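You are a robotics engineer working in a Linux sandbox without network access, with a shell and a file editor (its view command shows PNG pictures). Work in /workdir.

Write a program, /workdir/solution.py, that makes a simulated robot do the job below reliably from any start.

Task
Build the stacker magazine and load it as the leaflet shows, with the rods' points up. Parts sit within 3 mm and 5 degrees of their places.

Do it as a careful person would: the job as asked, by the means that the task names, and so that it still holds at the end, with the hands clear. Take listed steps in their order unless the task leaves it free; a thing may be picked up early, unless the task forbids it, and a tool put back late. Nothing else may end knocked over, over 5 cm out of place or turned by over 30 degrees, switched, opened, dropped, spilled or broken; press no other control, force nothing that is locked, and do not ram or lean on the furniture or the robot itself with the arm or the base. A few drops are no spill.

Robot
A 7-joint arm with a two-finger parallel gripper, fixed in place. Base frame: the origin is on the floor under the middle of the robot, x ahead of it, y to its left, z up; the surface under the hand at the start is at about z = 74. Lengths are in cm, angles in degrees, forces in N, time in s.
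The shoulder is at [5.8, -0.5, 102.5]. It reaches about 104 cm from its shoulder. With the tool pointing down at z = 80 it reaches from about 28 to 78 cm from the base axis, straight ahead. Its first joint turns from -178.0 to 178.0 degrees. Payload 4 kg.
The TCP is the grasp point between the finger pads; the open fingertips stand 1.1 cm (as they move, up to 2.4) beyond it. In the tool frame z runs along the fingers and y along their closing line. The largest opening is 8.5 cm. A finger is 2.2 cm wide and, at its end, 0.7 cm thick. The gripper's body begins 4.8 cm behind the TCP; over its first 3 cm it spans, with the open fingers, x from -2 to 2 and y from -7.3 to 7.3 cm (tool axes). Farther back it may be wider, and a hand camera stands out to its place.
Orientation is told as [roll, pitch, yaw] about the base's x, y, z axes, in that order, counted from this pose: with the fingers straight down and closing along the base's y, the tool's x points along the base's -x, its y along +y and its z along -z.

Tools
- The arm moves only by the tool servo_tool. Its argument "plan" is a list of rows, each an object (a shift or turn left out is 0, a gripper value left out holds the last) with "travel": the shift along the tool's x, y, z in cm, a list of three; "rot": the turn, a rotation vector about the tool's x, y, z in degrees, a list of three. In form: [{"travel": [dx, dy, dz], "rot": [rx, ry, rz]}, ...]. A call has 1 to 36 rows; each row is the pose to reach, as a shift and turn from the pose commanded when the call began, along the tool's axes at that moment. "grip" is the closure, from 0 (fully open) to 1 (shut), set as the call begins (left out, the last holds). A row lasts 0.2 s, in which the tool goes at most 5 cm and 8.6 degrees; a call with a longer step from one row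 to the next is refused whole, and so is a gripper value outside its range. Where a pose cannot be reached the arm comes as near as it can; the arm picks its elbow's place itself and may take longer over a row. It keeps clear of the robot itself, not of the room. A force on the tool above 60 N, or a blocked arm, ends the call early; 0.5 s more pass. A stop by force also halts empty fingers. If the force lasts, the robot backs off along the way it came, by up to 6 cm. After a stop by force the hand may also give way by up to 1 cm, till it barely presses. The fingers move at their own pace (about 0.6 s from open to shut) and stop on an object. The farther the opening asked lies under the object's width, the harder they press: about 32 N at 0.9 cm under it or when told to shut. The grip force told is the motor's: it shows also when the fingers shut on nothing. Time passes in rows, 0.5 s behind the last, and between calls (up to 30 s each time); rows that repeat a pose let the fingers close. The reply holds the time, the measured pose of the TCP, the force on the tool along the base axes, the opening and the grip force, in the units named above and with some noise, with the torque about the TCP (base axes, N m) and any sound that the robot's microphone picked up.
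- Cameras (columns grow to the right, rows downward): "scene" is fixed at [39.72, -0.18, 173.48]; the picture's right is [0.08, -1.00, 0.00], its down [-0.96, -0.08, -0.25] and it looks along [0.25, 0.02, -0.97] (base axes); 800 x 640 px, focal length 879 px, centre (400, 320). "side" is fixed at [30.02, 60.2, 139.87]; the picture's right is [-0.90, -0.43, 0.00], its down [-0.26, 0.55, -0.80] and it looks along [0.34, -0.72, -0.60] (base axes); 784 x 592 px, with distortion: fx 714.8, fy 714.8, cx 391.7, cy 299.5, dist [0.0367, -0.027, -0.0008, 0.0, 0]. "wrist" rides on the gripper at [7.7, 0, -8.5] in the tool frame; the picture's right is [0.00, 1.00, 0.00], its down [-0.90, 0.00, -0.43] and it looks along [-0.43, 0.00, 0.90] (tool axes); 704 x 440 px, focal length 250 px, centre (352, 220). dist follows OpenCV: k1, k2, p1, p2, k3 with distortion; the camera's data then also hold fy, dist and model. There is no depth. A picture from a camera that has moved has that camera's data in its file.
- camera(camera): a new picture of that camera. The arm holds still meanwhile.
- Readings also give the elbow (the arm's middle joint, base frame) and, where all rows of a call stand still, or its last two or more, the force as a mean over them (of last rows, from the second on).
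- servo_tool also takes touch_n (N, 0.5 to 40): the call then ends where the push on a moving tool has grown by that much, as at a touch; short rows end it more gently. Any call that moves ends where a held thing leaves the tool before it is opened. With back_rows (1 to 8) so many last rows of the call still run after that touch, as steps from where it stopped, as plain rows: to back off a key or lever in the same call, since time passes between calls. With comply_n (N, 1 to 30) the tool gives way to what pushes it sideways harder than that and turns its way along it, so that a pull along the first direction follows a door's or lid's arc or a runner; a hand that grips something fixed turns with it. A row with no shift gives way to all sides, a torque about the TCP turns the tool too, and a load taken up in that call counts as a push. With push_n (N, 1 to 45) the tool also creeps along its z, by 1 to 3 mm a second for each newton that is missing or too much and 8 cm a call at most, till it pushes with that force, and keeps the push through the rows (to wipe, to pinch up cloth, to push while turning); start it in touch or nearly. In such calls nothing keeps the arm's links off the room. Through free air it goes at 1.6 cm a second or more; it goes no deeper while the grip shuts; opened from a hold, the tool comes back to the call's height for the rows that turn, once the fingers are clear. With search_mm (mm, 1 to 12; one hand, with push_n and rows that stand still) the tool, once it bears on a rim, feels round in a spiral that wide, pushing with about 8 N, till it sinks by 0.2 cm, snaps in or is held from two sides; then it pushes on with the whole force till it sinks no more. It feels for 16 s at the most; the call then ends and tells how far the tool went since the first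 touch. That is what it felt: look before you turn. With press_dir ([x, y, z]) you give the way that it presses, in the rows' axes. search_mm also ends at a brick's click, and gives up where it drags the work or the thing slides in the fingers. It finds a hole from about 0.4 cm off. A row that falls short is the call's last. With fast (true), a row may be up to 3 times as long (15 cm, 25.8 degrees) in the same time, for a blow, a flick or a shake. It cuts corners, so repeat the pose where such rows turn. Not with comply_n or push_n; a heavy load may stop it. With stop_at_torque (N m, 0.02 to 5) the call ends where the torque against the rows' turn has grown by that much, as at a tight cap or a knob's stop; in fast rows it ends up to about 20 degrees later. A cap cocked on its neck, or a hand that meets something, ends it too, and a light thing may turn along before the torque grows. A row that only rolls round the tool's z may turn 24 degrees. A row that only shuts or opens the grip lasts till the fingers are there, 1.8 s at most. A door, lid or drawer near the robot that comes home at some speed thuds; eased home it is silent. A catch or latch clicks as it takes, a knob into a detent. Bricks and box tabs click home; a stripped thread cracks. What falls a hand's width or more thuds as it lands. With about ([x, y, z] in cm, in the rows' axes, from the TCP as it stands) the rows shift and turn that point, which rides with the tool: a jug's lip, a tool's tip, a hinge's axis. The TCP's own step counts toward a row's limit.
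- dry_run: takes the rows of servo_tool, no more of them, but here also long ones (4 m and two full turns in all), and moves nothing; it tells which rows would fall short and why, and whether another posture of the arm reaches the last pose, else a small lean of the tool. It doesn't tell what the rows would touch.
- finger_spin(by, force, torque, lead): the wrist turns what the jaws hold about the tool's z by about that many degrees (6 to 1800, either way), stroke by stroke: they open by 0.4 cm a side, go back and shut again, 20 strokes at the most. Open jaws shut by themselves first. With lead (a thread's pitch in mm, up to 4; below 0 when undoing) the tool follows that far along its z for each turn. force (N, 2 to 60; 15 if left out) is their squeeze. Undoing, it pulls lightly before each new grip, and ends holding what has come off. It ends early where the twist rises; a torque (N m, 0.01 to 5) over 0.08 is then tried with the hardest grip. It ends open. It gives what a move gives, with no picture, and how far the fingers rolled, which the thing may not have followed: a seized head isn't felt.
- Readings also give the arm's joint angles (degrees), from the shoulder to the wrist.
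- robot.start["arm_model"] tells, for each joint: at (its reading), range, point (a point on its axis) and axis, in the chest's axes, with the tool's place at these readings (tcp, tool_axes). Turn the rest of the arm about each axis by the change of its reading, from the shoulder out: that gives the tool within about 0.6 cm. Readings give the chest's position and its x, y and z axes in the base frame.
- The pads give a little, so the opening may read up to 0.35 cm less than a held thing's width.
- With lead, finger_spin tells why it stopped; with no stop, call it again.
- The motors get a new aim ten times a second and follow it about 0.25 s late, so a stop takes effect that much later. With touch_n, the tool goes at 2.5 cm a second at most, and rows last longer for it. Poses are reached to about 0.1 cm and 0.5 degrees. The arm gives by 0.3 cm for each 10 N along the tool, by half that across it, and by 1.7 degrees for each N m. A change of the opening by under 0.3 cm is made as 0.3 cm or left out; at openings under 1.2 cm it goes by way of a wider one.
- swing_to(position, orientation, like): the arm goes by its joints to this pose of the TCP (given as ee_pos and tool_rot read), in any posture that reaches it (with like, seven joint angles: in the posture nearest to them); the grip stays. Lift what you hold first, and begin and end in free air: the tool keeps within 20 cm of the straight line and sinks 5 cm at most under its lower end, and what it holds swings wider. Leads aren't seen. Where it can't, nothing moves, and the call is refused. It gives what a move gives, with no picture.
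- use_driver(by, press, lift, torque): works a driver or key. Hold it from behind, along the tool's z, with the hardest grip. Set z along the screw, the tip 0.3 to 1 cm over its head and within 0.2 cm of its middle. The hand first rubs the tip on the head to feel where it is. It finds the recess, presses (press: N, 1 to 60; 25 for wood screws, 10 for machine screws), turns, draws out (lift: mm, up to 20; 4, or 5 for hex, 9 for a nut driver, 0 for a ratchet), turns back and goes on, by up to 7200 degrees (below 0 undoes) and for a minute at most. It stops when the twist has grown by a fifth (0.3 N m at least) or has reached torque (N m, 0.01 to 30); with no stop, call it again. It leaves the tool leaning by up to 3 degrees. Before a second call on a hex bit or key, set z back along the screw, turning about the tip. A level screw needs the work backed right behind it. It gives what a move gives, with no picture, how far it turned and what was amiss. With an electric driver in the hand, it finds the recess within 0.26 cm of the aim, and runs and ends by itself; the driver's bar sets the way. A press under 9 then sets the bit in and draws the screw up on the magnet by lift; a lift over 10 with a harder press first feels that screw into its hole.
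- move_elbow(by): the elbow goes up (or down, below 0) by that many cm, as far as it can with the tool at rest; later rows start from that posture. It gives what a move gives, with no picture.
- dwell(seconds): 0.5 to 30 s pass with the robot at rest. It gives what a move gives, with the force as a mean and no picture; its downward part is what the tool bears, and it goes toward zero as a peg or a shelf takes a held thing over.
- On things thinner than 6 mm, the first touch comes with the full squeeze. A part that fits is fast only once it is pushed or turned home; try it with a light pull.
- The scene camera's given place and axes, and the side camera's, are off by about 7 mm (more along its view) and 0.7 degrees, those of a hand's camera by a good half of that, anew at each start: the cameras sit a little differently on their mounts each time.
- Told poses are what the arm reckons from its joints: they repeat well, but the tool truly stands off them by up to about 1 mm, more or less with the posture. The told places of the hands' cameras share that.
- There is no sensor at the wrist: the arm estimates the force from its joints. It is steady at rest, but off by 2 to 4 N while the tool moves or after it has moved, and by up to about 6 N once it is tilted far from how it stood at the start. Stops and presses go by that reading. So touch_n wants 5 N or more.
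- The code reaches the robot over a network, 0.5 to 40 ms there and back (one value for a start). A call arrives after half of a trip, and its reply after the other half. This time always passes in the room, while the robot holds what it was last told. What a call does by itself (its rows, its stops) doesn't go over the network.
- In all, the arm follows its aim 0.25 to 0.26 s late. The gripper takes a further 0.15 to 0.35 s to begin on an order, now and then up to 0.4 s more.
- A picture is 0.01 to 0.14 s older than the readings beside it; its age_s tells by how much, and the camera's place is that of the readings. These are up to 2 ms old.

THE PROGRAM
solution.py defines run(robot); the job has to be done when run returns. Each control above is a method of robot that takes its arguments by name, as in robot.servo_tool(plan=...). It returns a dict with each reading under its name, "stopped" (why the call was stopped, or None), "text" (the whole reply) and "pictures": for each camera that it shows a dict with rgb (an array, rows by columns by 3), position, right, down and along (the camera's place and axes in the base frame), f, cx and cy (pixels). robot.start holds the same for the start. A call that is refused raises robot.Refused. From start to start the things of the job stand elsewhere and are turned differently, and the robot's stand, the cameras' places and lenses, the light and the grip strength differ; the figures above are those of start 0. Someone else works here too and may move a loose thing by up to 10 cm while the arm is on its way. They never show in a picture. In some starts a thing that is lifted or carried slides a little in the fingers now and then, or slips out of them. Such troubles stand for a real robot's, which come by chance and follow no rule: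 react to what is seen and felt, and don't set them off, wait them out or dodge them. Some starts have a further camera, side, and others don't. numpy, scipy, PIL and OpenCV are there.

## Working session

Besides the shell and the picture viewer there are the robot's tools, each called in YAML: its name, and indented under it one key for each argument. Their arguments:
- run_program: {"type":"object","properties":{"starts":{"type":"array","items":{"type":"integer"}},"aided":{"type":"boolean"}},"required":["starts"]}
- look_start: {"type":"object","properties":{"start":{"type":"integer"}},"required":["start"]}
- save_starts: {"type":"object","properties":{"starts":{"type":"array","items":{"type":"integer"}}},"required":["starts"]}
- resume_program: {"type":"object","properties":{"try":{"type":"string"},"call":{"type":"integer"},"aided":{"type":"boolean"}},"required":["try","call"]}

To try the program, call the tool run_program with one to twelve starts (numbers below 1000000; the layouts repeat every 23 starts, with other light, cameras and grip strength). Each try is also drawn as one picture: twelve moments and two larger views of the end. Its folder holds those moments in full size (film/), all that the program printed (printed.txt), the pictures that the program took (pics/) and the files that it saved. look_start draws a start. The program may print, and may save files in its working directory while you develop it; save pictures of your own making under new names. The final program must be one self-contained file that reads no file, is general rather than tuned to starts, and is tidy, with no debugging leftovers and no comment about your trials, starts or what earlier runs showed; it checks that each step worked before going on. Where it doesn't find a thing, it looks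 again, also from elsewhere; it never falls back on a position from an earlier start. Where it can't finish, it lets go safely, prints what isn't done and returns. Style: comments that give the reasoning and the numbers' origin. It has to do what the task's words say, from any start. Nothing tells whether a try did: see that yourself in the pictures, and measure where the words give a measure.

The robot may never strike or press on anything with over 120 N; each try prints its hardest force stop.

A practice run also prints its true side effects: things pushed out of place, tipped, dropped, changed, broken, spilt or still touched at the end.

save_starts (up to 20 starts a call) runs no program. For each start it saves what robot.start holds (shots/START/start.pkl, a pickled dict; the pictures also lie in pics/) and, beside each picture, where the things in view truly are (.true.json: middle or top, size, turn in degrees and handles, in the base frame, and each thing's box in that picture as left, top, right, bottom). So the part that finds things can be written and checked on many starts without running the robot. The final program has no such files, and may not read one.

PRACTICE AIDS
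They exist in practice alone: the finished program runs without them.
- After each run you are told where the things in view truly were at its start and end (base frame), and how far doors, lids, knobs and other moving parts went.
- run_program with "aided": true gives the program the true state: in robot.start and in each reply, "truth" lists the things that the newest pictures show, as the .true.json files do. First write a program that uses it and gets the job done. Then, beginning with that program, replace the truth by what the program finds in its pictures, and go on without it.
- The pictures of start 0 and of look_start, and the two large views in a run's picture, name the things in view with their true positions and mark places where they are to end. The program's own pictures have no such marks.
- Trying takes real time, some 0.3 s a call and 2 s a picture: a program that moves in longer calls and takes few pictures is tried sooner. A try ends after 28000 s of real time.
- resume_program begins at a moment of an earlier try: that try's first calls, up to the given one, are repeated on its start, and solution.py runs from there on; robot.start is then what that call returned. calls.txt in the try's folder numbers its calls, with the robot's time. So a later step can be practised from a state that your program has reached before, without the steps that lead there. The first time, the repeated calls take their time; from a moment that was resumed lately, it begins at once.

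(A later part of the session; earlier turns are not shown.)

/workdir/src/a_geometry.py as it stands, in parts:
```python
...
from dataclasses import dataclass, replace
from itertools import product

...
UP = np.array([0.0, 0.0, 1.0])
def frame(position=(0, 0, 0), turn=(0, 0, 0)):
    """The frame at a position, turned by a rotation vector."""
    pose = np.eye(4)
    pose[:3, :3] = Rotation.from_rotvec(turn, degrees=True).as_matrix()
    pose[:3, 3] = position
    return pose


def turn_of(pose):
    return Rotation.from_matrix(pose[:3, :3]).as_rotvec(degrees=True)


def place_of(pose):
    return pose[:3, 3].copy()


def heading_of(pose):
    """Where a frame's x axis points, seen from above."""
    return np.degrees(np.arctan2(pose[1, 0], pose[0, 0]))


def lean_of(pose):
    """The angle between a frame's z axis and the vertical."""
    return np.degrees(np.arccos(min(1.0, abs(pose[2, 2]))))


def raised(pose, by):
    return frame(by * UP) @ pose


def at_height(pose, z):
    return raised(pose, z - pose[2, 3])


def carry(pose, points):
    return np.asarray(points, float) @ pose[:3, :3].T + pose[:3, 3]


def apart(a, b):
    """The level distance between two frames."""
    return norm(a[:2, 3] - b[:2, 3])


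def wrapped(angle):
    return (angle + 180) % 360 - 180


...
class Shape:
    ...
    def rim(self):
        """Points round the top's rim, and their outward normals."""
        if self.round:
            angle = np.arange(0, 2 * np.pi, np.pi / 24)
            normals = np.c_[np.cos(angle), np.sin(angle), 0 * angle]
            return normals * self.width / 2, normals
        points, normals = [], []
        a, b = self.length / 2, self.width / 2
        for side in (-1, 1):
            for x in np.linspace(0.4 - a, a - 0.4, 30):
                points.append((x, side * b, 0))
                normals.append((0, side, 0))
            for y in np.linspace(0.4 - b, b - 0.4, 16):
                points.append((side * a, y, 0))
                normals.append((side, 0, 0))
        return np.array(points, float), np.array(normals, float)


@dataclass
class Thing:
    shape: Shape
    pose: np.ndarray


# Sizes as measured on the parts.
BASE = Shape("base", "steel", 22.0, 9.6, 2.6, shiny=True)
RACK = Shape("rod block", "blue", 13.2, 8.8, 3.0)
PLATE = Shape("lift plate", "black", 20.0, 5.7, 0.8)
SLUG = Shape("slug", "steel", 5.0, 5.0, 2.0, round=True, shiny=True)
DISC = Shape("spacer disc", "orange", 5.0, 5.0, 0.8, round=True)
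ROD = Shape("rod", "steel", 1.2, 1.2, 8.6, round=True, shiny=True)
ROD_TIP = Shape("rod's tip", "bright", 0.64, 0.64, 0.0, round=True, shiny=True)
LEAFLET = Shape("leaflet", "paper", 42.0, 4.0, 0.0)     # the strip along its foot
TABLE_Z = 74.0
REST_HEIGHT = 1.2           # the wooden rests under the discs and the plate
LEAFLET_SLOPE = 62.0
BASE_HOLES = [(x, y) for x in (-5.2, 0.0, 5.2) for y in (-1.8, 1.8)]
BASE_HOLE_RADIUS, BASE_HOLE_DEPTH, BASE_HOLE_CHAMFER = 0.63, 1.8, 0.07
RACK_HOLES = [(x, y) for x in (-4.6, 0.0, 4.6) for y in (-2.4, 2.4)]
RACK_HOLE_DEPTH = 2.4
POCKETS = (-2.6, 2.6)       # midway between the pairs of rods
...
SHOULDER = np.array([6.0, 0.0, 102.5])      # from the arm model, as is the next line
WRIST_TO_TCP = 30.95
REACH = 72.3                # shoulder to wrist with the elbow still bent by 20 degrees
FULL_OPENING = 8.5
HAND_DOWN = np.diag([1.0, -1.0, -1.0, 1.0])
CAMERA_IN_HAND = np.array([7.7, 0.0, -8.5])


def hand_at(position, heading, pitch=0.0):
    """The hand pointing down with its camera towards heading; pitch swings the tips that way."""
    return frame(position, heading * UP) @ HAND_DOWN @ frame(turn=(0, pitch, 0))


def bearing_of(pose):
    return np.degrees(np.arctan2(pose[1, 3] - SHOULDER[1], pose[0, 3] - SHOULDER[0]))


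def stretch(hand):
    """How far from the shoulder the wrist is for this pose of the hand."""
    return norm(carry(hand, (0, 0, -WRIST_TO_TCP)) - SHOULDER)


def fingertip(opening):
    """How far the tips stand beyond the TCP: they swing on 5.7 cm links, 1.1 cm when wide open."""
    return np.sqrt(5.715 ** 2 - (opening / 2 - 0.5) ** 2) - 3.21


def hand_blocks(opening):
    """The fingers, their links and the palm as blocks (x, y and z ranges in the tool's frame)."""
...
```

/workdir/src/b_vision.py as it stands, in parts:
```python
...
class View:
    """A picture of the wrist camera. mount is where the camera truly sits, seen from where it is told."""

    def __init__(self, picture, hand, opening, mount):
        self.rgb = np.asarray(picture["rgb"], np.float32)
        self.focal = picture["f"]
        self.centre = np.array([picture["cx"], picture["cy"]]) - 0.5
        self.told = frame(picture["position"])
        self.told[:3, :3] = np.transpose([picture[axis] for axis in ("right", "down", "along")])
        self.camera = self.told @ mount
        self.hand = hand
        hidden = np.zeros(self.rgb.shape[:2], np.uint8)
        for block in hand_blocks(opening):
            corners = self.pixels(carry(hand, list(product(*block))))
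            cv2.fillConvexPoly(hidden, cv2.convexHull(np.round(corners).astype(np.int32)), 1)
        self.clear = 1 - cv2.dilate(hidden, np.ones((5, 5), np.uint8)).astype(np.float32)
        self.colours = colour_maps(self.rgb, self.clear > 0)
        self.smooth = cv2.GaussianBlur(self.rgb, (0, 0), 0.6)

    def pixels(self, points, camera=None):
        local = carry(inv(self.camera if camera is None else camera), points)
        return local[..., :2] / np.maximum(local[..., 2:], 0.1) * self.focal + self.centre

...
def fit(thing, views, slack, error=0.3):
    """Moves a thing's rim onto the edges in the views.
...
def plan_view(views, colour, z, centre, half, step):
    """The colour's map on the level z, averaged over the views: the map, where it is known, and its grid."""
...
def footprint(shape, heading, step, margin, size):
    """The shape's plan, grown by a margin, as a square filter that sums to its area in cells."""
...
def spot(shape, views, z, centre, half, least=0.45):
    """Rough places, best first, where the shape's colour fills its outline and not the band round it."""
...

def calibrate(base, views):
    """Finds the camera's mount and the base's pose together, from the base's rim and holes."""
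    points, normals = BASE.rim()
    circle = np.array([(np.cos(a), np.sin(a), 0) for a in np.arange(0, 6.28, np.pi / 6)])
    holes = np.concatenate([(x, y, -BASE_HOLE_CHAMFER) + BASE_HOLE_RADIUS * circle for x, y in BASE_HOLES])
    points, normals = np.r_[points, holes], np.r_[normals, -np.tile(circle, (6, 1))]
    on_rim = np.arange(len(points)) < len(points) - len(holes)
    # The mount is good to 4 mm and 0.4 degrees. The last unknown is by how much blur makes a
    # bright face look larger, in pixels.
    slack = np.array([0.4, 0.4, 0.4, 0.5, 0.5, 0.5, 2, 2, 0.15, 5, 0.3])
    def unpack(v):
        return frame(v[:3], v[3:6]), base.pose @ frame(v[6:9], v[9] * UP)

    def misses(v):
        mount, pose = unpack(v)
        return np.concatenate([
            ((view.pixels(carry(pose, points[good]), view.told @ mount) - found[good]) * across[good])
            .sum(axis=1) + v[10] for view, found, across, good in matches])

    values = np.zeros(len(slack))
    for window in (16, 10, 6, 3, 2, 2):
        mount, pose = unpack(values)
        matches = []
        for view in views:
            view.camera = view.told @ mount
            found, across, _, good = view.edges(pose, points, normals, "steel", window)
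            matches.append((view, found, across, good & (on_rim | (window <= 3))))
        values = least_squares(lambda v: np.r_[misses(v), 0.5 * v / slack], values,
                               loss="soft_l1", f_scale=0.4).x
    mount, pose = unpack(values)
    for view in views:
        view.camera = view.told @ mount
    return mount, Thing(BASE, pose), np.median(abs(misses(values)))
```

```bash
cd /workdir
python - <<'E'
import re
p='src/b_vision.py'; s=open(p).read()
s=s.replace('''    """A picture of the wrist camera. mount is where the camera truly sits, seen from where it is told."""
''','''    """A picture of the wrist camera; mount is the camera's frame in the hand's."""
''')
s=s.replace('''        self.told = frame(picture["position"])
        self.told[:3, :3] = np.transpose([picture[axis] for axis in ("right", "down", "along")])
        self.camera = self.told @ mount
        self.hand = hand
''','''        self.hand, self.camera = hand, hand @ mount
''')
s=s.replace('''def calibrate(base, views):
    """Finds the camera's mount and the base's pose together, from the base's rim and holes."""''','''def calibrate(mount, base, views):
    """Refines the camera's mount and the base's pose together, from the base's rim and holes.

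    Gives both, and the median miss in pixels. The views take the new mount.
    """''')
s=s.replace('''        return frame(v[:3], v[3:6]), base.pose @ frame(v[6:9], v[9] * UP)

    def misses(v):
        mount, pose = unpack(v)
        return np.concatenate([
            ((view.pixels(carry(pose, points[good]), view.told @ mount) - found[good]) * across[good])''','''        return mount @ frame(v[:3], v[3:6]), base.pose @ frame(v[6:9], v[9] * UP)

    def misses(v):
        camera, pose = unpack(v)
        return np.concatenate([
            ((view.pixels(carry(pose, points[good]), view.hand @ camera) - found[good]) * across[good])''')
s=s.replace('''        mount, pose = unpack(values)
        matches = []
        for view in views:
            view.camera = view.told @ mount
''','''        camera, pose = unpack(values)
        matches = []
        for view in views:
            view.camera = view.hand @ camera
''')
s=s.replace('''    mount, pose = unpack(values)
    for view in views:
        view.camera = view.told @ mount
    return mount, Thing(BASE, pose), np.median(abs(misses(values)))''','''    camera, pose = unpack(values)
    for view in views:
        view.camera = view.hand @ camera
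    return camera, Thing(BASE, pose), np.median(abs(misses(values)))''')
open(p,'w').write(s)
p='src/a_geometry.py'; s=open(p).read()
s=s.replace('''def bearing_of(pose):
    return np.degrees(np.arctan2(pose[1, 3] - SHOULDER[1], pose[0, 3] - SHOULDER[0]))


def stretch(hand):
    """How far from the shoulder the wrist is for this pose of the hand."""
    return norm(carry(hand, (0, 0, -WRIST_TO_TCP)) - SHOULDER)
''','''def wrist_of(hand):
    """Where the wrist is for this pose of the hand, seen from the shoulder."""
    return carry(hand, (0, 0, -WRIST_TO_TCP)) - SHOULDER


def bearing_of(hand):
    x, y, _ = wrist_of(hand)
    return np.degrees(np.arctan2(y, x))


def twist_of(hand):
    """The hand's heading against the arm's bearing, which is about the last joint's angle."""
    return wrapped(heading_of(hand) - bearing_of(hand))


def in_reach(hand):
    return NEAREST <= norm(wrist_of(hand)) <= REACH and abs(twist_of(hand)) <= MOST_TWIST
''')
s=s.replace('''FULL_OPENING = 8.5
''','''NEAREST = 24.0              # and with the elbow folded as far as it goes, plus 2 cm
MOST_TWIST = 140.0          # the last joint turns by 175 degrees; the elbow's swing takes the rest
FULL_OPENING = 8.5
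''')
s=s.replace('''CAMERA_IN_HAND = np.array([7.7, 0.0, -8.5])
''','''CAMERA_BLOCK = ((2.0, 10.0), (-3.0, 3.0), (-12.0, -7.3))
WRIST_BLOCK = ((-4.5, 4.5), (-4.5, 4.5), (-WRIST_TO_TCP, -9.0))
''')
open(p,'w').write(s)
E
cat > src/c_arm.py <<'E'

# --------------------------------------------------------------------------------------------
# Moving
# --------------------------------------------------------------------------------------------

class Mishap(Exception):
    """A step went wrong in a way that a fresh look and another try may mend."""


class Unfinished(Exception):
    """The job can't go on."""


CLEAR_Z = 84.5      # 1.1 cm over the points of the seated rods, the tallest things on the table


def corners(blocks):
    return np.array([corner for block in blocks for corner in product(*block)])


def lifted(hand, held=None):
    """The hand raised until it, and the thing that it holds, pass over the rods."""
    points = corners(hand_blocks(0.0 if held is None else held.shape.width) + [CAMERA_BLOCK])
    if held is not None:
        points = np.r_[points, carry(held.pose, held.shape.hull())]
    return raised(hand, max(0.0, CLEAR_Z - carry(hand, points)[:, 2].min()))


class Arm:
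    """Takes the hand to poses in the base frame, and keeps track of what it holds."""

    def __init__(self, robot):
        self.robot = robot
        self.held = None        # a Thing in the hand's frame
        self.read(robot.start)
        self.aim = self.pose    # the commanded pose, from which a call's rows count
        picture = robot.start["pictures"]["wrist"]
        camera = frame(picture["position"])
        camera[:3, :3] = np.transpose([picture[axis] for axis in ("right", "down", "along")])
        self.mount = inv(self.pose) @ camera

    def read(self, reply):
        turn = Rotation.from_euler("xyz", reply["tool_rot"], degrees=True)
        self.pose = frame(reply["ee_pos"], turn.as_rotvec(degrees=True)) @ np.diag([-1, 1, -1, 1])
        self.opening = reply["gripper_width"]
        self.last_joint = reply["joint angles"][-1]

    def look(self):
        picture = self.robot.camera(camera="wrist")["pictures"]["wrist"]
        return View(picture, self.pose, self.opening, self.mount)

    def servo(self, poses, **options):
        """Runs one call through these poses. Tells whether it was stopped early."""
        steps = [inv(self.aim) @ pose for pose in poses]
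        reply = self.robot.servo_tool(plan=[{"travel": place_of(step).tolist(), "rot": turn_of(step).tolist()}
                                            for step in steps], **options)
        self.read(reply)
        stopped = bool(reply["stopped"]) or norm(place_of(self.pose) - place_of(poses[-1])) > 1.0
        self.aim = self.pose if stopped or "push_n" in options else poses[-1]
        if self.held and self.opening < self.held.shape.width - 0.6:
            name, self.held = self.held.shape.name, None
            raise Mishap(f"the {name} slipped out of the fingers")
        return stopped

    def path(self, goal, step):
        """Poses from the aim to the goal, in rows of at most step cm and 8 degrees.

        The hand turns the way that keeps the last joint in range. The wrist, not the TCP, goes
        straight over the table, so that all poses between two reachable ones are reachable too.
        """
        start = self.aim
        twist = self.last_joint + wrapped(twist_of(start) - self.last_joint)
        turn = twist_of(goal) + bearing_of(goal) - twist - bearing_of(start)
        lean = turn_of(inv(frame(turn=turn * UP) @ start) @ goal)

        def pose_at(share):
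            pose = frame(turn=share * turn * UP) @ start @ frame(turn=share * lean)
            pose[:3, 3] += (1 - share) * wrist_of(start) + share * wrist_of(goal) - wrist_of(pose)
            return at_height(pose, (1 - share) * start[2, 3] + share * goal[2, 3])

        for rows in count(1):
            poses = [pose_at(share) for share in np.linspace(0, 1, rows + 1)]
            if rows * 8 >= abs(turn) + norm(lean) and all(
                    norm(place_of(a) - place_of(b)) <= step for a, b in zip(poses, poses[1:])):
                return poses[1:]

    def follow(self, goal, step, **options):
        """Goes to the goal unless it is stopped, and tells whether it was."""
        poses = self.path(goal, step)
        # A call has 36 rows at most, and its turn has to stay under half a circle.
        per_call = 36 if abs(twist_of(goal) - self.last_joint) < 60 else 20
        return any(self.servo(poses[first:first + per_call], **options)
                   for first in range(0, len(poses), per_call))

    def move(self, goal, step=4.5):
        """Goes through free air."""
        if self.follow(goal, step):
            raise Mishap("the arm was stopped on its way")
        # After a stop the commanded pose is known only roughly. Readings in free air scatter
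        # round it by half a millimetre, so each of them draws the estimate a little closer.
        error = inv(self.aim) @ self.pose
        self.aim = self.aim @ frame(0.25 * place_of(error), 0.25 * turn_of(error))

    def lower(self, goal, step=0.5, touch=8.0):
        """Goes down to the goal or to a touch. Tells how far above the goal the hand ended."""
        self.follow(goal, step, touch_n=touch)
        return self.pose[2, 3] - goal[2, 3]

    def rise(self, step=3.0):
        goal = lifted(self.aim, self.held)
        if goal[2, 3] > self.aim[2, 3] + 0.3:
            self.move(goal, step)

    def travel(self, goal):
        """Goes up clear of everything, and over to the goal or the place above it."""
        self.rise()
        self.move(lifted(goal, self.held))

    def open_to(self, opening):
        self.held = None
        self.servo([self.aim], grip=1 - opening / FULL_OPENING)

    def feel_for_hole(self):
        """Pushes down lightly and spirals out by up to 5 mm, till the held thing sinks."""
        down = (self.aim[:3, :3].T @ -UP).tolist()
        self.servo([self.aim] * 3, push_n=10.0, search_mm=5.0, press_dir=down)
E
cat > src/d_planning.py <<'E'

# --------------------------------------------------------------------------------------------
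# Choosing how to hold a part
# --------------------------------------------------------------------------------------------

@dataclass(frozen=True)
class Handling:
    depths: tuple       # how far the fingertips go below the part's top, best first
    take: float         # the opening on the way down to the part
    leave: float        # the opening that lets it go between the rods


# A rod is held over the pads' whole length, so that it can't swivel. On the 8 mm parts the tips
# stay 1 mm above the underside, clear of the table and of what the part is put on.
HANDLING = {ROD: Handling((3.8,), 2.6, 2.4),
            PLATE: Handling((0.7, 0.5), 7.0, 6.6),
            SLUG: Handling((1.3,), 6.8, 6.0),
            DISC: Handling((0.7,), 6.6, 6.0)}


def grips(shape):
    """Ways to hold a part, as (cost, the hand's pose in the part's frame).

    The hand is best upright, in the middle and deep. Pitching it brings the wrist nearer to the
    shoulder; the part then sits towards the fingertips' lower corner.
    """
    depths = HANDLING[shape].depths
    headings = range(0, 360, 15 if shape.round else 180)
    shifts = (0,) if shape.round else (0, -1.5, 1.5, -3, 3)
    for heading, pitch, depth, shift in product(headings, (0, 10, 20, 30, 40), depths, shifts):
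        to_corner = 0.02 * pitch
        sunk = depth - (1.1 - to_corner) * np.sin(np.radians(pitch))
        yield (0.06 * pitch + 0.4 * abs(shift) + 8 * (depths[0] - depth),
               hand_at((shift, 0, -sunk), heading, pitch) @ frame((to_corner, 0, -fingertip(shape.width))))


def solid(thing):
    """Points over a thing's top and down its sides, to the table."""
    top = carry(thing.pose, thing.shape.top())
    rim = carry(thing.pose, thing.shape.rim()[0])
    return np.concatenate([top] + [rim - depth * UP for depth in np.arange(0, top[:, 2].max() - TABLE_Z, 0.7)])


def clearance(hand, opening, obstacles):
    """The least gap between the hand and the obstacles' points.

    The points go down to the table, so this holds for the hand's way down from above too.
    """
    ranges = np.sort(hand_blocks(opening) + [CAMERA_BLOCK, WRIST_BLOCK], axis=-1)
    points = carry(inv(hand), obstacles)
    points = points[(abs(points[:, :2]) < 12).all(axis=1)][:, None]
    outside = np.maximum(np.maximum(ranges[..., 0] - points, points - ranges[..., 1]), 0)
    return norm(outside, axis=-1).min(initial=np.inf)


def awkwardness(hand, held, opening, obstacles, table_z):
    """The cost of a pose at which the fingers open from a held thing; infinite where it won't do."""
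    if not (in_reach(hand) and in_reach(lifted(hand, held))):
        return np.inf
    openings = (opening, held.shape.width)
    if min(carry(hand, corners(hand_blocks(w) + [CAMERA_BLOCK]))[:, 2].min() for w in openings) < table_z:
        return np.inf
    gap = min(clearance(hand, w, obstacles) for w in openings)
    return np.inf if gap < 0.12 else 3 * max(0.0, 1 - gap) ** 2 + 0.003 * abs(twist_of(hand))


def seats(shape, place):
    """All poses in which a part sits in a place; it may be turned about its own axis."""
    return [place @ frame(turn=turn * UP) for turn in range(0, 360, 15 if shape.round else 180)]
E
python - <<'E'
p='/workdir/src/a_geometry.py'; s=open(p).read()
s=s.replace("from itertools import product","from itertools import count, product")
s=s.replace('''        return np.array(points, float), np.array(normals, float)

''','''        return np.array(points, float), np.array(normals, float)

    def top(self):
        """Points all over the top, 5 mm apart at most."""
        x, y = (np.linspace(-size / 2, size / 2, int(size / 0.5) + 2) for size in (self.length, self.width))
        points = np.array(list(product(x, y, [0.0])))
        return points[norm(points, axis=1) <= self.width / 2] if self.round else points

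    def hull(self):
        """The corners of a box round the shape."""
        return np.array(list(product((-self.length / 2, self.length / 2), (-self.width / 2, self.width / 2),
                                     (-self.height, 0.0))))

''')
open(p,'w').write(s)
E
cat > /workdir/tmp/off.py <<'E'
import sys,pickle,glob,json,time,numpy as np,cv2
np.set_printoptions(suppress=True,precision=2,linewidth=170)
src=''.join(open(f).read() for f in sorted(glob.glob('/workdir/src/[a-f]_*.py')))
import types
S=types.ModuleType('S'); sys.modules['S']=S; exec(compile(src,'S','exec'),S.__dict__)
globals().update({k:v for k,v in S.__dict__.items() if not k.startswith('__')})
def hand_from(rep):
    p=frame(rep['ee_pos']); p[:3,:3]=Rotation.from_euler('xyz',rep['tool_rot'],degrees=True).as_matrix()@np.diag([-1,1,-1]); return p
def told_mount(l):
    p=l['pictures']['wrist']; c=frame(p['position']); c[:3,:3]=np.transpose([p[a] for a in('right','down','along')]); return inv(hand_from(l['rep']))@c
def views_of(log,mount=None):
    log=[l for l in log if 'wrist' in l['pictures']]
    if mount is None: mount=told_mount(log[0])
    return [View(l['pictures']['wrist'],hand_from(l['rep']),l['rep']['gripper_width'],mount) for l in log]
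def draw(view,things,sc=2,mask=False):
    im=view.rgb[...,::-1].copy()
    if mask: im[...,2]+=60*(1-view.clear)
    im=cv2.resize(np.clip(im,0,255).astype('u1'),None,fx=sc,fy=sc,interpolation=cv2.INTER_CUBIC)
    for t in things:
        for u in view.pixels(carry(t.pose,view.rim(t)[0])):
            if abs(u).max()<2000: cv2.circle(im,tuple(np.round((u+.5)*sc-.5).astype(int)),1,(255,0,255),-1)
    return im
E
cd /workdir && cat > tmp/t_sv.py <<'E'
exec(open('tmp/off.py').read())
for f in sorted(glob.glob('runs/008*/log.pkl')):
    L=pickle.load(open(f,'rb')); V=views_of(L); th=[t for l in L for t in l['truth']]; t0=time.time(); o=f[12:17]
    c=spot(BASE,V,76.6,np.array([63,3.]),(32,50))
    o+=' base'+''.join(' %.2f'%fit(t,V,(1,1,.3,0,0,3),.8)[1] for t in c)
    m,b,r=calibrate(told_mount(L[0]),c[0],V); o+=' cal %.2f'%r
    for sh,n,z,sl in((BASE,'magazine base',76.6,(1,1,0,0,0,3)),(RACK,'rod block',77,(1,1,0,0,0,3)),(PLATE,'lift plate',75.4,(1,1,1,10,4,3)),(SLUG,'sawn slug',76,(1,1,.5,0,0,0)),(DISC,'spacer disc',76,(1,1,.7,0,0,0))):
        c=spot(sh,V,z,np.array([63,3.]),(32,50))
        o+=f' |{sh.name[:4]}'
        tr=np.array([t['centre'] for t in th if t['name']==n] or [[0,0,0]])
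        for t in c:
            t,s=fit(t,V,sl,.6)
            d=norm(tr[:,:2]-t.pose[:2,3],axis=1).min()
            o+=f' {s:.2f}' if d<1.5 else f' X{s:.2f}'
            if sh==PLATE and d<1.5: o+=' z%.1f l%.0f'%(t.pose[2,3],lean_of(t.pose))
    print(o,round(time.time()-t0,1))
E
python tmp/t_sv.py
```

```text
rt115 base 0.99 0.59 0.38 cal 0.17 |base 1.00 X0.57 X0.46 |rod  0.90 |lift 1.00 z74.7 l2 X0.30 |slug 1.00 1.00 0.97 0.98 X0.32 X0.33 |spac 0.86 0.72 3.3
rt116 base 0.96 0.54 0.43 cal 0.17 |base 1.00 X0.48 X0.46 |rod  0.86 |lift 1.00 z74.8 l2 |slug 1.00 1.00 1.00 1.00 X0.33 |spac 0.75 0.83 3.2
rt117 base 0.67 cal 0.19 |base 0.99 |rod  0.84 |lift 0.97 z75.9 l1 |slug 1.00 1.00 0.98 1.00 |spac 0.93 0.90 2.9
rt118 base 1.00 0.50 cal 0.15 |base 1.00 X0.41 |rod  0.70 |lift 0.91 z75.9 l0 X0.23 |slug 1.00 1.00 1.00 1.00 X0.33 X0.20 |spac 0.77 0.86 3.1
rt119 base 0.99 0.51 0.45 cal 0.17 |base 1.00 X0.48 X0.51 |rod  0.68 |lift 0.96 z75.4 l3 |slug 1.00 1.00 1.00 1.00 X0.19 X0.29 |spac 0.81 0.72 3.1
rt120 base 0.98 0.39 cal 0.17 |base 1.00 X0.35 |rod  0.88 |lift 0.99 z76.0 l2 |slug 1.00 1.00 1.00 1.00 X0.28 |spac 0.75 0.77 3.0
rt121 base 1.00 0.56 0.41 cal 0.16 |base 1.00 X0.43 X0.40 |rod  0.56 |lift 0.97 z76.0 l1 X0.23 |slug 1.00 1.00 1.00 1.00 X0.33 X0.28 |spac 0.80 0.68 3.1
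rt122 base 0.99 0.58 0.49 cal 0.16 |base 1.00 X0.43 X0.44 |rod  0.87 |lift 1.00 z75.5 l4 |slug 0.98 1.00 1.00 1.00 X0.35 X0.28 |spac 0.80 0.83 2.9
rt123 base 0.98 0.51 0.53 cal 0.15 |base 1.00 X0.52 X0.47 |rod  0.88 |lift 0.98 z74.9 l2 |slug 1.00 1.00 1.00 1.00 X0.23 X0.33 |spac 0.83 0.78 2.9
rt124 base 0.88 0.43 cal 0.11 |base 1.00 X0.45 |rod  0.84 |lift 0.74 z76.0 l1 |slug 1.00 1.00 1.00 1.00 X0.33 |spac 0.80 0.83 2.7
rt125 base 0.90 0.43 0.30 cal 0.21 |base 1.00 X0.42 X0.44 |rod  0.89 |lift 0.90 z75.9 l0 |slug 0.94 1.00 1.00 0.99 X0.22 X0.27 |spac 0.79 0.83 3.0
rt126 base 1.00 0.36 cal 0.14 |base 1.00 X0.40 |rod  0.80 |lift 0.89 z75.9 l13 |slug 1.00 1.00 1.00 1.00 |spac 0.73 0.78 3.0
```

```bash
cd /workdir && cat > src/e_bench.py <<'E'

# --------------------------------------------------------------------------------------------
# What is where
# --------------------------------------------------------------------------------------------

TABLE_MIDDLE, TABLE_HALF = np.array([62.0, 3.0]), (34.0, 55.0)      # the arm's working area
SEEN = 0.55         # a real rim has at least this share of it on edges, look-alikes have less


def recognise(thing, views, error=0.5):
    """Fits a loose thing's pose to the views. Gives it and its support.

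    Height and lean show only faintly in the size and shape of a rim. So where they come out near
    those of the first guess, those are kept, and the rest is then the more exact.
    """
    turn = 0 if thing.shape.round else 3
    if thing.shape in (BASE, RACK):
        return fit(thing, views, (1, 1, 0, 0, 0, turn), error)
    found, support = fit(thing, views, (1, 1, 0.7, 8, 8 if thing.shape.round else 4, turn), error)
    change = inv(thing.pose) @ found.pose
    if abs(change[2, 3]) < 0.3 and lean_of(change) < (5 if thing.shape.round else 2):
        return fit(Thing(thing.shape, thing.pose @ frame((*change[:2, 3], 0), heading_of(change) * UP)),
                   views, (1, 1, 0, 0, 0, turn), 0.2)
    return found, support


class Bench:
    """The things on the table, as last seen."""

    def __init__(self):
        self.z = TABLE_Z
        self.base = self.rack = None
        self.slots = list(RACK_HOLES)       # those that still have their rod
        self.loose = []
        self.fitted = []                    # what is in the magazine, in the base's frame
        self.scenery = np.empty((0, 3))
        self.views = []

    def search(self, shape, views, centre=TABLE_MIDDLE, half=TABLE_HALF):
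        """The things of a shape that lie on the table or on a rest, best first."""
        floors = (0.0, REST_HEIGHT) if shape in (PLATE, DISC) else (0.0,)
        found = []
        for floor in floors:
            for guess in spot(shape, views, self.z + floor + shape.height, centre, half):
                found.append(recognise(guess, views, 0.8))
        things = []
        for thing, support in sorted(found, key=lambda pair: -pair[1]):
            if support > SEEN and all(apart(thing.pose, other.pose) > 3 for other in things):
                things.append(thing)
        return things

    def refresh(self, thing, views):
        """Updates a thing's pose from the views; someone may have moved it by 10 cm. Tells if it was seen."""
        found, support = recognise(thing, views)
        if support < SEEN + 0.15 or apart(found.pose, thing.pose) > 0.8:
            others = [other for other in self.loose if other is not thing and other.shape is thing.shape]
            near = [new for new in self.search(thing.shape, views, place_of(thing.pose), 12)
                    if not self.in_magazine(new) and all(apart(new.pose, o.pose) > 3 for o in others)]
            if near:
                found = min(near, key=lambda new: apart(new.pose, thing.pose))
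            elif support < SEEN:
                return False
        thing.pose = turned_like(found.pose, thing.pose)
        return True

    def in_magazine(self, thing):
        return any(part.shape is thing.shape and apart(self.base.pose @ part.pose, thing.pose) < 1.5
                   for part in self.fitted)

    def take_stock(self, views):
        """Finds everything anew in views of the whole table."""
        self.views = views
        for block in ("base", "rack"):
            known = getattr(self, block)
            for thing in self.search(BASE if block == "base" else RACK, views)[:1]:
                setattr(self, block, Thing(thing.shape, turned_like(thing.pose, known.pose)) if known else thing)
        self.loose = [thing for shape in (PLATE, SLUG, DISC) for thing in self.search(shape, views)
                      if not self.in_magazine(thing)]
        self.scenery = np.r_[self.rests(views), self.leaflet(views)]

    def rests(self, views):
        wood, _, grid = plan_view(views, "wood", self.z + REST_HEIGHT, TABLE_MIDDLE, TABLE_HALF, 0.4)
        points = grid[wood > 0.5]
        # Where a disc's orange blends into the green, it passes for wood.
        for disc in (thing for thing in self.loose if thing.shape is DISC):
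            points = points[norm(points[:, :2] - disc.pose[:2, 3], axis=1) > DISC.width / 2 + 0.8]
        return points - 0.2 * UP    # so that a fingertip just above a rest counts as clear

    def leaflet(self, views):
        """Points over the leaflet, which stands behind the base and leans away."""
        behind = place_of(self.base.pose) + (22, 0, 0)
        for foot in spot(LEAFLET, views, self.z, behind, (10, 20), least=0.3)[:1]:
            away = np.sign(foot.pose[0, 1])
            return carry(foot.pose, [(x, away * (z / np.tan(np.radians(LEAFLET_SLOPE)) - 2.5), z)
                                     for x in range(-24, 25) for z in range(28)])
        return np.empty((0, 3))

    def rod_in(self, slot):
        return Thing(ROD, self.rack.pose @ frame((*slot, ROD.height - RACK_HOLE_DEPTH)))

    def obstacles(self, but=None):
        things = [self.base, self.rack, *map(self.rod_in, self.slots), *self.loose,
                  *(Thing(part.shape, self.base.pose @ part.pose) for part in self.fitted)]
        return np.concatenate([self.scenery] + [
            solid(thing) for thing in things
            if not (but and thing.shape is but.shape and apart(thing.pose, but.pose) < 1)])

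    def free_places(self, shape):
        """Poses on the bare table with room for a part and for the fingers round it, nearest the base first."""
        step = 1.0
        bare, _, grid = plan_view(self.views, "table", self.z, TABLE_MIDDLE, TABLE_HALF, step)
        for point in self.obstacles():
            bare[norm(grid[..., :2] - point[:2], axis=-1) < step] = 0
        places = []
        for heading in [0] if shape.round else range(0, 180, 30):
            room = footprint(shape, heading, step, 2.5, 16)
            fits = cv2.filter2D(bare, -1, room / room.sum(), borderType=cv2.BORDER_CONSTANT) > 0.985
            places += [frame(point + shape.height * UP, heading * UP) for point in grid[::2, ::2][fits[::2, ::2]]]
        return places
E
cat > src/f_job.py <<'E'

# --------------------------------------------------------------------------------------------
# The job
# --------------------------------------------------------------------------------------------

# Three ways to see the whole table in four pictures from 35 cm: x, heading and pitch of the hand.
SURVEYS = ((58, -90, 0), (62, 0, 25), (52, 90, 0))
# Views of the base from all sides tell the camera's mount from the base's place:
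# shift from the base's middle, heading and pitch.
CALIBRATION = (((-1, 3), -90, 0), ((-11, 3), -90, 0), ((1, 0), 0, 20), ((-10, 0), 0, -15), ((-2, -3), 90, 0))
ATTEMPTS = 7


def steps():
    """The leaflet's steps: each part with its place in the base's frame."""
    for x, y in sorted(BASE_HOLES, key=lambda hole: -hole[1]):
        yield Thing(ROD, frame((x, y, ROD.height - BASE_HOLE_DEPTH)))
    top = PLATE.height
    yield Thing(PLATE, frame((0, 0, top)))
    for shape in (SLUG, DISC, SLUG):
        top += shape.height
        for x in POCKETS:
            yield Thing(shape, frame((x, 0, top)))


class Job:
    def __init__(self, robot):
        self.arm = Arm(robot)
        self.bench = Bench()
        self.surveys = cycle(SURVEYS)

    # ---- looking round

    def look_round(self):
        """Four views of the table, each time from another side."""
        x, heading, pitch = next(self.surveys)
        views = []
        for y in sorted((-30, -8, 14, 36), reverse=bool(self.arm.pose[1, 3] > 3)):
            self.arm.travel(hand_at((x, y, 100), heading, pitch))
            views.append(self.arm.look())
        return views

    def get_bearings(self):
        """Finds the base, calibrates the camera on it, and then finds the rest."""
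        arm, bench = self.arm, self.bench
        for _ in SURVEYS:
            views = self.look_round()
            for base in bench.search(BASE, views)[:1]:
                close = []
                for shift, heading, pitch in CALIBRATION:
                    arm.travel(within_reach(hand_at(place_of(base.pose) + (*shift, 11), heading, pitch)))
                    close.append(arm.look())
                mount, base, miss = calibrate(arm.mount, base, views + close)
                if miss < 0.4:      # a good fit misses by 0.2 pixels
                    arm.mount, bench.base, bench.z = mount, base, base.pose[2, 3] - BASE.height
                    bench.take_stock(views)
                    return
        raise Unfinished("the base was not found")

    def find_base(self, view):
        """Updates the base's pose from the view, or else from others beside and above it."""
        bench = self.bench
        for shift in ((-9, 0, 12), (-4, 0, 22), (-12, 8, 22)):
            if view and bench.refresh(bench.base, [view]):
                return
            self.arm.travel(within_reach(placed(self.arm.aim, place_of(bench.base.pose) + shift)))
            view = self.arm.look()
        if not bench.refresh(bench.base, [view]):
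            raise Mishap("the base is not where it was")

    # ---- choosing poses

    def best_seat(self, held, place, obstacles):
        """The cost and the hand's pose that put a held thing into a place."""
        hands = [seat @ inv(held.pose) for seat in seats(held.shape, place)]
        costs = [awkwardness(hand, held, HANDLING[held.shape].leave, obstacles, self.bench.z) for hand in hands]
        return min(costs), hands[np.argmin(costs)]

    def best_grip(self, thing, place):
        """The hand's pose in the thing's frame. If no grip allows to put it in its place, any that lifts it."""
        obstacles = self.bench.obstacles(but=thing)
        options = []
        for cost, grip in grips(thing.shape):
            held = Thing(thing.shape, inv(grip))
            cost += awkwardness(thing.pose @ grip, held, HANDLING[thing.shape].take, obstacles, self.bench.z)
            if cost < np.inf:
                options.append((cost, grip, held))
        if not options:
            raise Mishap(f"the {thing.shape.name} can't be reached")
        options.sort(key=lambda option: option[0])
        for cost, grip, held in options[:40]:
            if cost < options[0][0] + 3 and self.best_seat(held, place, obstacles)[0] < np.inf:
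                return grip
        return options[0][1]

    # ---- taking

    def choose(self, shape):
        """The nearest part of a shape, so that the way to the farther ones gets clear."""
        bench = self.bench
        things = [thing for thing in bench.loose if thing.shape is shape]
        if shape is ROD and bench.rack:
            things += map(bench.rod_in, bench.slots)
        if not things:
            raise Mishap(f"no {shape.name} is in sight")
        return min(things, key=lambda thing: norm(place_of(thing.pose) - SHOULDER))

    def sight(self, thing, views):
        """Updates the pose of the thing that is to be taken, and tells by how far that changed it."""
        bench, before = self.bench, thing.pose
        if thing.shape is ROD:
            slot = inv(bench.rack.pose) @ thing.pose
            seen = bench.refresh(bench.rack, views)
            thing.pose = bench.rack.pose @ slot
        else:
            seen = bench.refresh(thing, views)
        if not seen:
            raise Mishap(f"the {thing.shape.name} is not where it was")
        hull = thing.shape.hull()
        return norm(carry(thing.pose, hull) - carry(before, hull), axis=1).max()

    def take(self, part):
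        arm, bench, shape = self.arm, self.bench, part.shape
        thing = self.choose(shape)
        arm.rise()
        arm.open_to(HANDLING[shape].take)
        for _ in range(4):
            grip = self.best_grip(thing, bench.base.pose @ part.pose)
            arm.travel(thing.pose @ grip)
            views = [arm.look()]
            if self.sight(thing, views) > 0.8:
                continue
            if shape is ROD:        # the hand is only just above its point already
                break
            if arm.lower(raised(thing.pose @ grip, HANDLING[shape].depths[0] + 1.8)) > 0.5:
                raise Mishap("something is in the hand's way")
            views.append(arm.look())
            if self.sight(thing, views[1:]) < 0.8 and self.sight(thing, views) < 0.8:
                break
        else:
            raise Mishap(f"the {shape.name} is not seen well")
        hand = thing.pose @ grip
        arm.move(at_height(hand, arm.aim[2, 3]))
        if arm.lower(hand) > 0.3:
            raise Mishap(f"the fingers don't get round the {shape.name}")
        arm.open_to(0.0)
        if shape is ROD:
            bench.slots = [slot for slot in bench.slots if apart(bench.rod_in(slot).pose, thing.pose) > 1]
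        bench.loose = [other for other in bench.loose if other is not thing]
        if abs(arm.opening - shape.width) > 0.4:    # the pads give by up to 0.35 cm
            raise Mishap(f"the fingers did not shut on the {shape.name}")
        arm.held = Thing(shape, inv(arm.pose) @ thing.pose)
        arm.held.pose[1, 3] = 0     # the pads have centred it
        arm.move(raised(arm.aim, 3.0), step=1.0)

    # ---- putting

    def check_hold(self, view):
        """Updates the held thing's pose in the hand, in case that it has slid."""
        held = self.arm.held
        guess = Thing(ROD_TIP if held.shape is ROD else held.shape, view.hand @ held.pose)
        if held.shape is ROD:
            found, support = fit(guess, [view], (0.3, 0.3, 0, 0, 0, 0), 0.25)
        else:
            found, support = recognise(guess, [view])
            if support > SEEN:
                held.pose = inv(view.hand) @ found.pose
        return support, place_of(inv(view.hand) @ found.pose)

    def put(self, part):
        """Puts the held thing into its place. Tells False if it had to be set aside instead."""
        arm, bench, shape = self.arm, self.bench, part.shape

        def seat():
            return self.best_seat(arm.held, bench.base.pose @ part.pose, bench.obstacles())

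        if shape is PLATE and seat()[0] < np.inf:     # right above, it hides the base
            self.find_base(None)
        for _ in range(3):
            cost, hand = seat()
            if cost == np.inf:
                self.set_aside()
                return False
            arm.travel(hand)
            view = arm.look()
            self.check_hold(view)
            if shape is not PLATE:
                self.find_base(view)
            cost, hand = seat()
            if cost < np.inf and apart(hand, arm.aim) < 1.0:
                break
        arm.travel(hand)
        if shape is ROD:
            arm.lower(raised(hand, BASE_HOLE_DEPTH + 0.8))
        self.insert(hand)
        arm.open_to(HANDLING[shape].leave)
        arm.rise()
        return True

    def insert(self, hand):
        """Lowers the held thing to its seat; where it bears on a rim, it feels for the way in."""
        arm = self.arm
        for _ in range(3):
            if arm.lower(at_height(arm.aim, hand[2, 3] - 0.2), step=0.25) < 0.55:
                return
            arm.feel_for_hole()
            if arm.pose[2, 3] - hand[2, 3] < 0.35:
                return
        raise Mishap(f"the {arm.held.shape.name} does not go in")

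    def set_aside(self):
        """Puts the held thing down on the bare table, where the hand can take it upright."""
        arm, bench, held = self.arm, self.bench, self.arm.held
        arm.rise()
        obstacles = bench.obstacles()
        places = [place for place in bench.free_places(held.shape) if 40 < norm(place[:2, 3]) < 68]
        for place in sorted(places, key=lambda place: apart(place, arm.aim))[:60]:
            cost, hand = self.best_seat(held, place, obstacles)
            if cost < np.inf:
                arm.travel(hand)
                arm.lower(raised(hand, 1.0))
                arm.lower(raised(hand, -0.2), step=0.2, touch=6.0)
                bench.loose.append(Thing(held.shape, place))
                arm.open_to(HANDLING[held.shape].take)
                arm.rise()
                return
        raise Unfinished(f"there is no room to put down the {held.shape.name}")

    def is_seated(self, part, view):
        shape = ROD_TIP if part.shape is ROD else part.shape
        place = self.bench.base.pose @ part.pose
        slack = (0.3, 0.3, 0, 0, 0, 0) if shape is ROD_TIP else (0.3, 0.3, 0.5, 0, 0, 0)
        found, support = fit(Thing(shape, place), [view], slack, 0.25)
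        return support > 0.5 and apart(found.pose, place) < 0.4 and abs(found.pose[2, 3] - place[2, 3]) < 0.5

    # ---- the steps

    def add(self, part):
        """Fetches a part and fits it; after a mishap it looks round and tries again."""
        arm, bench = self.arm, self.bench
        for _ in range(ATTEMPTS):
            try:
                self.take(part)
                if not self.put(part):
                    continue
                if self.is_seated(part, arm.look()):
                    return
                raise Mishap(f"the {part.shape.name} is not seen in its place")
            except Mishap as mishap:
                print(f"{mishap}; looking again")
            if arm.held:
                self.set_aside()
            else:
                arm.open_to(HANDLING[part.shape].take)
            bench.take_stock(self.look_round())
        raise Unfinished(f"a {part.shape.name} could not be fitted")

    def withdraw(self):
        self.arm.rise()
        self.arm.travel(within_reach(at_height(self.arm.aim, 100)))


def run(robot):
    job = Job(robot)
    to_do = list(steps())
    try:
        job.get_bearings()
        while to_do:
            job.add(to_do[0])
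            job.bench.fitted.append(to_do.pop(0))
        print("The magazine is built and loaded.")
    except (Unfinished, Mishap, robot.Refused) as why:
        print(f"Stopped: {why}. Not fitted: {', '.join(part.shape.name for part in to_do)}.")
    job.withdraw()
E
python - <<'E'
p='/workdir/src/a_geometry.py'; s=open(p).read()
s=s.replace("from itertools import count, product","from itertools import count, cycle, product")
s=s.replace('''def carry(pose, points):''','''def placed(pose, position):
    return frame(position - place_of(pose)) @ pose


def turned_like(pose, other):
    """The pose, or the same turned by half a circle, whichever is nearer to the other."""
    return pose if pose[:3, 0] @ other[:3, 0] >= 0 else pose @ frame(turn=180 * UP)


def carry(pose, points):''')
s=s.replace('''def fingertip(opening):''','''def within_reach(hand):
    """The pose, drawn in towards the shoulder as far as it has to be."""
    x, y, z = wrist_of(hand)
    excess = max(0.0, 1 - np.sqrt((REACH - 0.5) ** 2 - z ** 2) / np.hypot(x, y))
    return frame((-excess * x, -excess * y, 0)) @ hand


def fingertip(opening):''')
open(p,'w').write(s)
E
cat > src/z_dev.py <<'E'

# ---- development wrapper
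import pickle, time, traceback
np.set_printoptions(suppress=True, precision=2, linewidth=170)
class Rec:
    def __init__(s, robot):
        s.r = robot; s.start = robot.start; s.Refused = robot.Refused; s.t = 0; s.truth = []
        s.log = [("start", {}, s.strip(robot.start))]
    def strip(s, rep):
        d = {k: v for k, v in rep.items() if k != "pictures"}
        d["pictures"] = {c: {k: v for k, v in p.items() if k != "rgb"} for c, p in (rep.get("pictures") or {}).items()}
        return d
    def __getattr__(s, n):
        def f(**kw):
            rep = getattr(s.r, n)(**kw); s.log.append((n, kw, s.strip(rep))); s.t = rep.get("t", s.t)
            if rep.get("truth") is not None and n == "camera": s.truth = rep["truth"]
            if rep.get("stopped") and "as much as was asked" not in rep["stopped"]: say("STOP", rep["stopped"][:170])
            return rep
        return f
REC = None
def say(*a): print(f"[{len(REC.log)-1:3d} {REC.t:5.0f}]" if REC else "", *a)
def show(x):
    if isinstance(x, Thing): return f"{x.shape.name}@{show(x.pose)}"
    if isinstance(x, np.ndarray) and x.shape == (4, 4): return f"{place_of(x)}h{heading_of(x):.0f}l{lean_of(x):.1f}"
    if isinstance(x, (tuple, list)): return "(" + ", ".join(map(show, x)) + ")"
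    if isinstance(x, (float, np.floating)): return f"{x:.2f}"
    if isinstance(x, (View, Job, Arm, Bench)): return "."
    if isinstance(x, Shape): return x.name
    if isinstance(x, np.ndarray) and x.size > 9: return "."
    return str(x)
def trace(owner, name, post=None, args=True):
    old = getattr(owner, name, None) if owner else globals().get(name)
    if old is None: return
    def new(*a, **k):
        r = old(*a, **k)
        say(name, " ".join(s for s in map(show, a) if s.strip("(., )")) if args else "", "->", show(r), post(*a) if post else "")
        return r
    setattr(owner, name, new) if owner else globals().__setitem__(name, new)
def true_near(name, p):
    c = [t for t in REC.truth if t["name"].endswith(name.split()[-1])]
    if not c: return ""
    t = min(c, key=lambda t: norm(np.array(t["centre"]) - p))
    return f"TRUE {t['centre']} y{t['yaw']} t{t['tilt']}"
def held_truth(job, *a):
    h = job.arm.held; p = job.arm.pose @ h.pose @ frame((0, 0, -h.shape.height / 2))
    return f"held {show(h.pose)} mid {place_of(p)} " + true_near(h.shape.name, place_of(p))
trace(None, "calibrate", args=False)
trace(Bench, "take_stock", lambda b, v: show(b.loose) + show(b.rack), args=False)
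trace(Bench, "refresh")
trace(Job, "best_grip", args=False)
trace(Job, "check_hold", held_truth)
trace(Job, "is_seated")
trace(Job, "set_aside")
trace(Arm, "feel_for_hole", lambda a: [l for l in REC.log[-1][2]["text"].split("\n") if "first touch" in l])
trace(Job, "insert", lambda j, h: show(j.arm.pose))
_run = run
def run(robot):
    global REC
    REC = Rec(robot); t0 = time.process_time()
    try: _run(REC)
    except Exception: traceback.print_exc(file=__import__("sys").stdout)
    finally:
        pickle.dump(REC.log, open("calls.pkl", "wb")); say("cpu", time.process_time() - t0)
E
cat > build.sh <<'E'
#!/bin/sh
cd /workdir; cat src/[a-f]_*.py > solution.py; [ "$1" = dev ] && cat src/z_dev.py >> solution.py; python -m py_compile solution.py && wc -l solution.py
E
chmod +x build.sh && ./build.sh dev && python - <<'E'
exec(open('tmp/off.py').read())
for f in sorted(glob.glob('runs/008*/log.pkl')):
    L=pickle.load(open(f,'rb')); V=views_of(L); t0=time.time()
    b=Bench(); base=b.search(BASE,V)[0]; m,b.base,r=calibrate(told_mount(L[0]),base,V); b.take_stock(V); t1=time.time()
    j=Job.__new__(Job); j.bench=b; o=''
    for part in steps():
        th=j.choose(part.shape)
        try: g=j.best_grip(th,b.base.pose@part.pose)
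        except Mishap as e: o+=' FAIL'; g=None
        if part.shape is ROD: b.slots=[s for s in b.slots if apart(b.rod_in(s).pose,th.pose)>1]
        b.loose=[t for t in b.loose if t is not th]
        if g is not None:
            c,h=j.best_seat(Thing(part.shape,inv(g)),b.base.pose@part.pose,b.obstacles())
            o+=f' {part.shape.name[:2]}{heading_of(th.pose@g):.0f}/{lean_of(g):.0f}>'+(f'{heading_of(h):.0f}' if c<np.inf else 'ASIDE')
        b.fitted.append(part)
    print(f[14:17],int(f[14:17])%23,o,'%.1f %.1f'%(t1-t0,time.time()-t1))
t0=time.time(); print(len(b.free_places(PLATE)),len(b.free_places(SLUG)),time.time()-t0)
E
```

```text
1096 solution.py
115 0  ro42/0>0 ro42/0>-45 ro27/10>30 ro42/10>0 ro42/10>30 ro27/10>30 li5/10>-90 sl-0/0>90 sl-30/0>-90 sp-14/20>90 sp-45/10>-90 sl-0/0>90 sl-0/0>-90 5.2 4.0
116 1  ro34/0>15 ro34/0>45 ro49/0>-45 ro34/0>15 ro49/0>0 ro34/0>0 li-78/0>90 sl-15/0>90 sl-69/0>90 sp-13/10>90 sp-42/10>90 sl-30/0>90 sl-15/0>90 5.0 7.6
117 2  ro13/0>15 ro28/0>45 ro13/0>45 ro28/0>15 ro13/0>0 ro28/0>0 li83/10>90 sl-15/0>90 sl-30/0>90 sp30/10>90 sp-43/10>90 sl-15/0>90 sl-30/0>90 4.9 7.6
118 3  ro58/10>15 ro58/10>30 ro28/10>30 ro73/0>15 ro73/0>-0 ro28/0>-0 li84/10>90 sl15/0>90 sl-15/0>90 sp16/10>90 sp1/10>90 sl-30/0>90 sl-15/30>90 5.2 4.0
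119 4  ro-8/0>0 ro-8/0>-45 ro22/0>-45 ro-23/0>0 ro-23/0>0 ro22/0>0 li58/30>-90 sl-30/0>90 sl-30/0>-90 sp-30/10>90 sp-15/10>-90 sl-45/0>90 sl-0/10>-90 5.5 4.5
120 5  ro37/0>15 ro37/0>45 ro52/0>45 ro52/0>15 ro37/0>0 ro37/0>0 li101/10>90 sl-15/0>90 sl-69/0>90 sp1/10>90 sp-43/10>90 sl-30/0>90 sl-15/0>90 5.1 7.5
121 6  ro45/0>15 ro45/0>45 ro60/0>45 ro30/0>15 ro45/10>30 ro30/10>30 li85/10>90 sl-15/0>90 sl0/10>90 sp-29/10>90 sp-43/10>90 sl-15/20>90 sl15/20>90 5.1 3.7
122 7  ro46/0>15 ro46/0>45 ro61/0>45 ro31/0>15 ro61/0>0 ro31/0>0 li52/0>90 sl15/0>90 sl-15/0>90 sp-29/10>90 sp-15/20>90 sl-30/0>90 sl15/20>90 4.8 3.7
123 8  ro56/0>-0 ro56/0>-45 ro26/0>-45 ro71/0>-0 ro71/0>-0 ro26/0>-0 li-88/10>-90 sl-15/0>90 sl-30/0>-90 sp-30/10>90 sp-30/20>-90 sl-0/10>90 sl-15/30>-90 4.9 3.9
124 9  ro63/0>15 ro63/0>45 ro33/0>45 ro78/0>15 ro78/0>-0 ro33/0>-0 li91/10>90 sl15/0>90 sl-15/0>90 sp2/10>90 sp32/10>90 sl-85/0>90 sl15/0>90 5.1 8.0
125 10  ro-14/0>15 ro-14/10>30 ro16/10>30 ro1/10>15 ro1/10>30 ro16/10>30 li88/10>90 sl22/0>90 sl0/0>90 sp1/10>90 sp-14/10>90 sl30/0>90 sl-15/0>90 4.8 5.6
126 11  ro51/0>15 ro51/0>45 ro66/0>45 ro36/0>15 ro66/0>0 ro36/0>0 li103/10>90 sl-15/0>90 sl-30/0>90 sp17/10>90 sp2/10>90 sl-15/0>90 sl-45/0>90 4.6 7.3
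951 484 4.460850715637207
```

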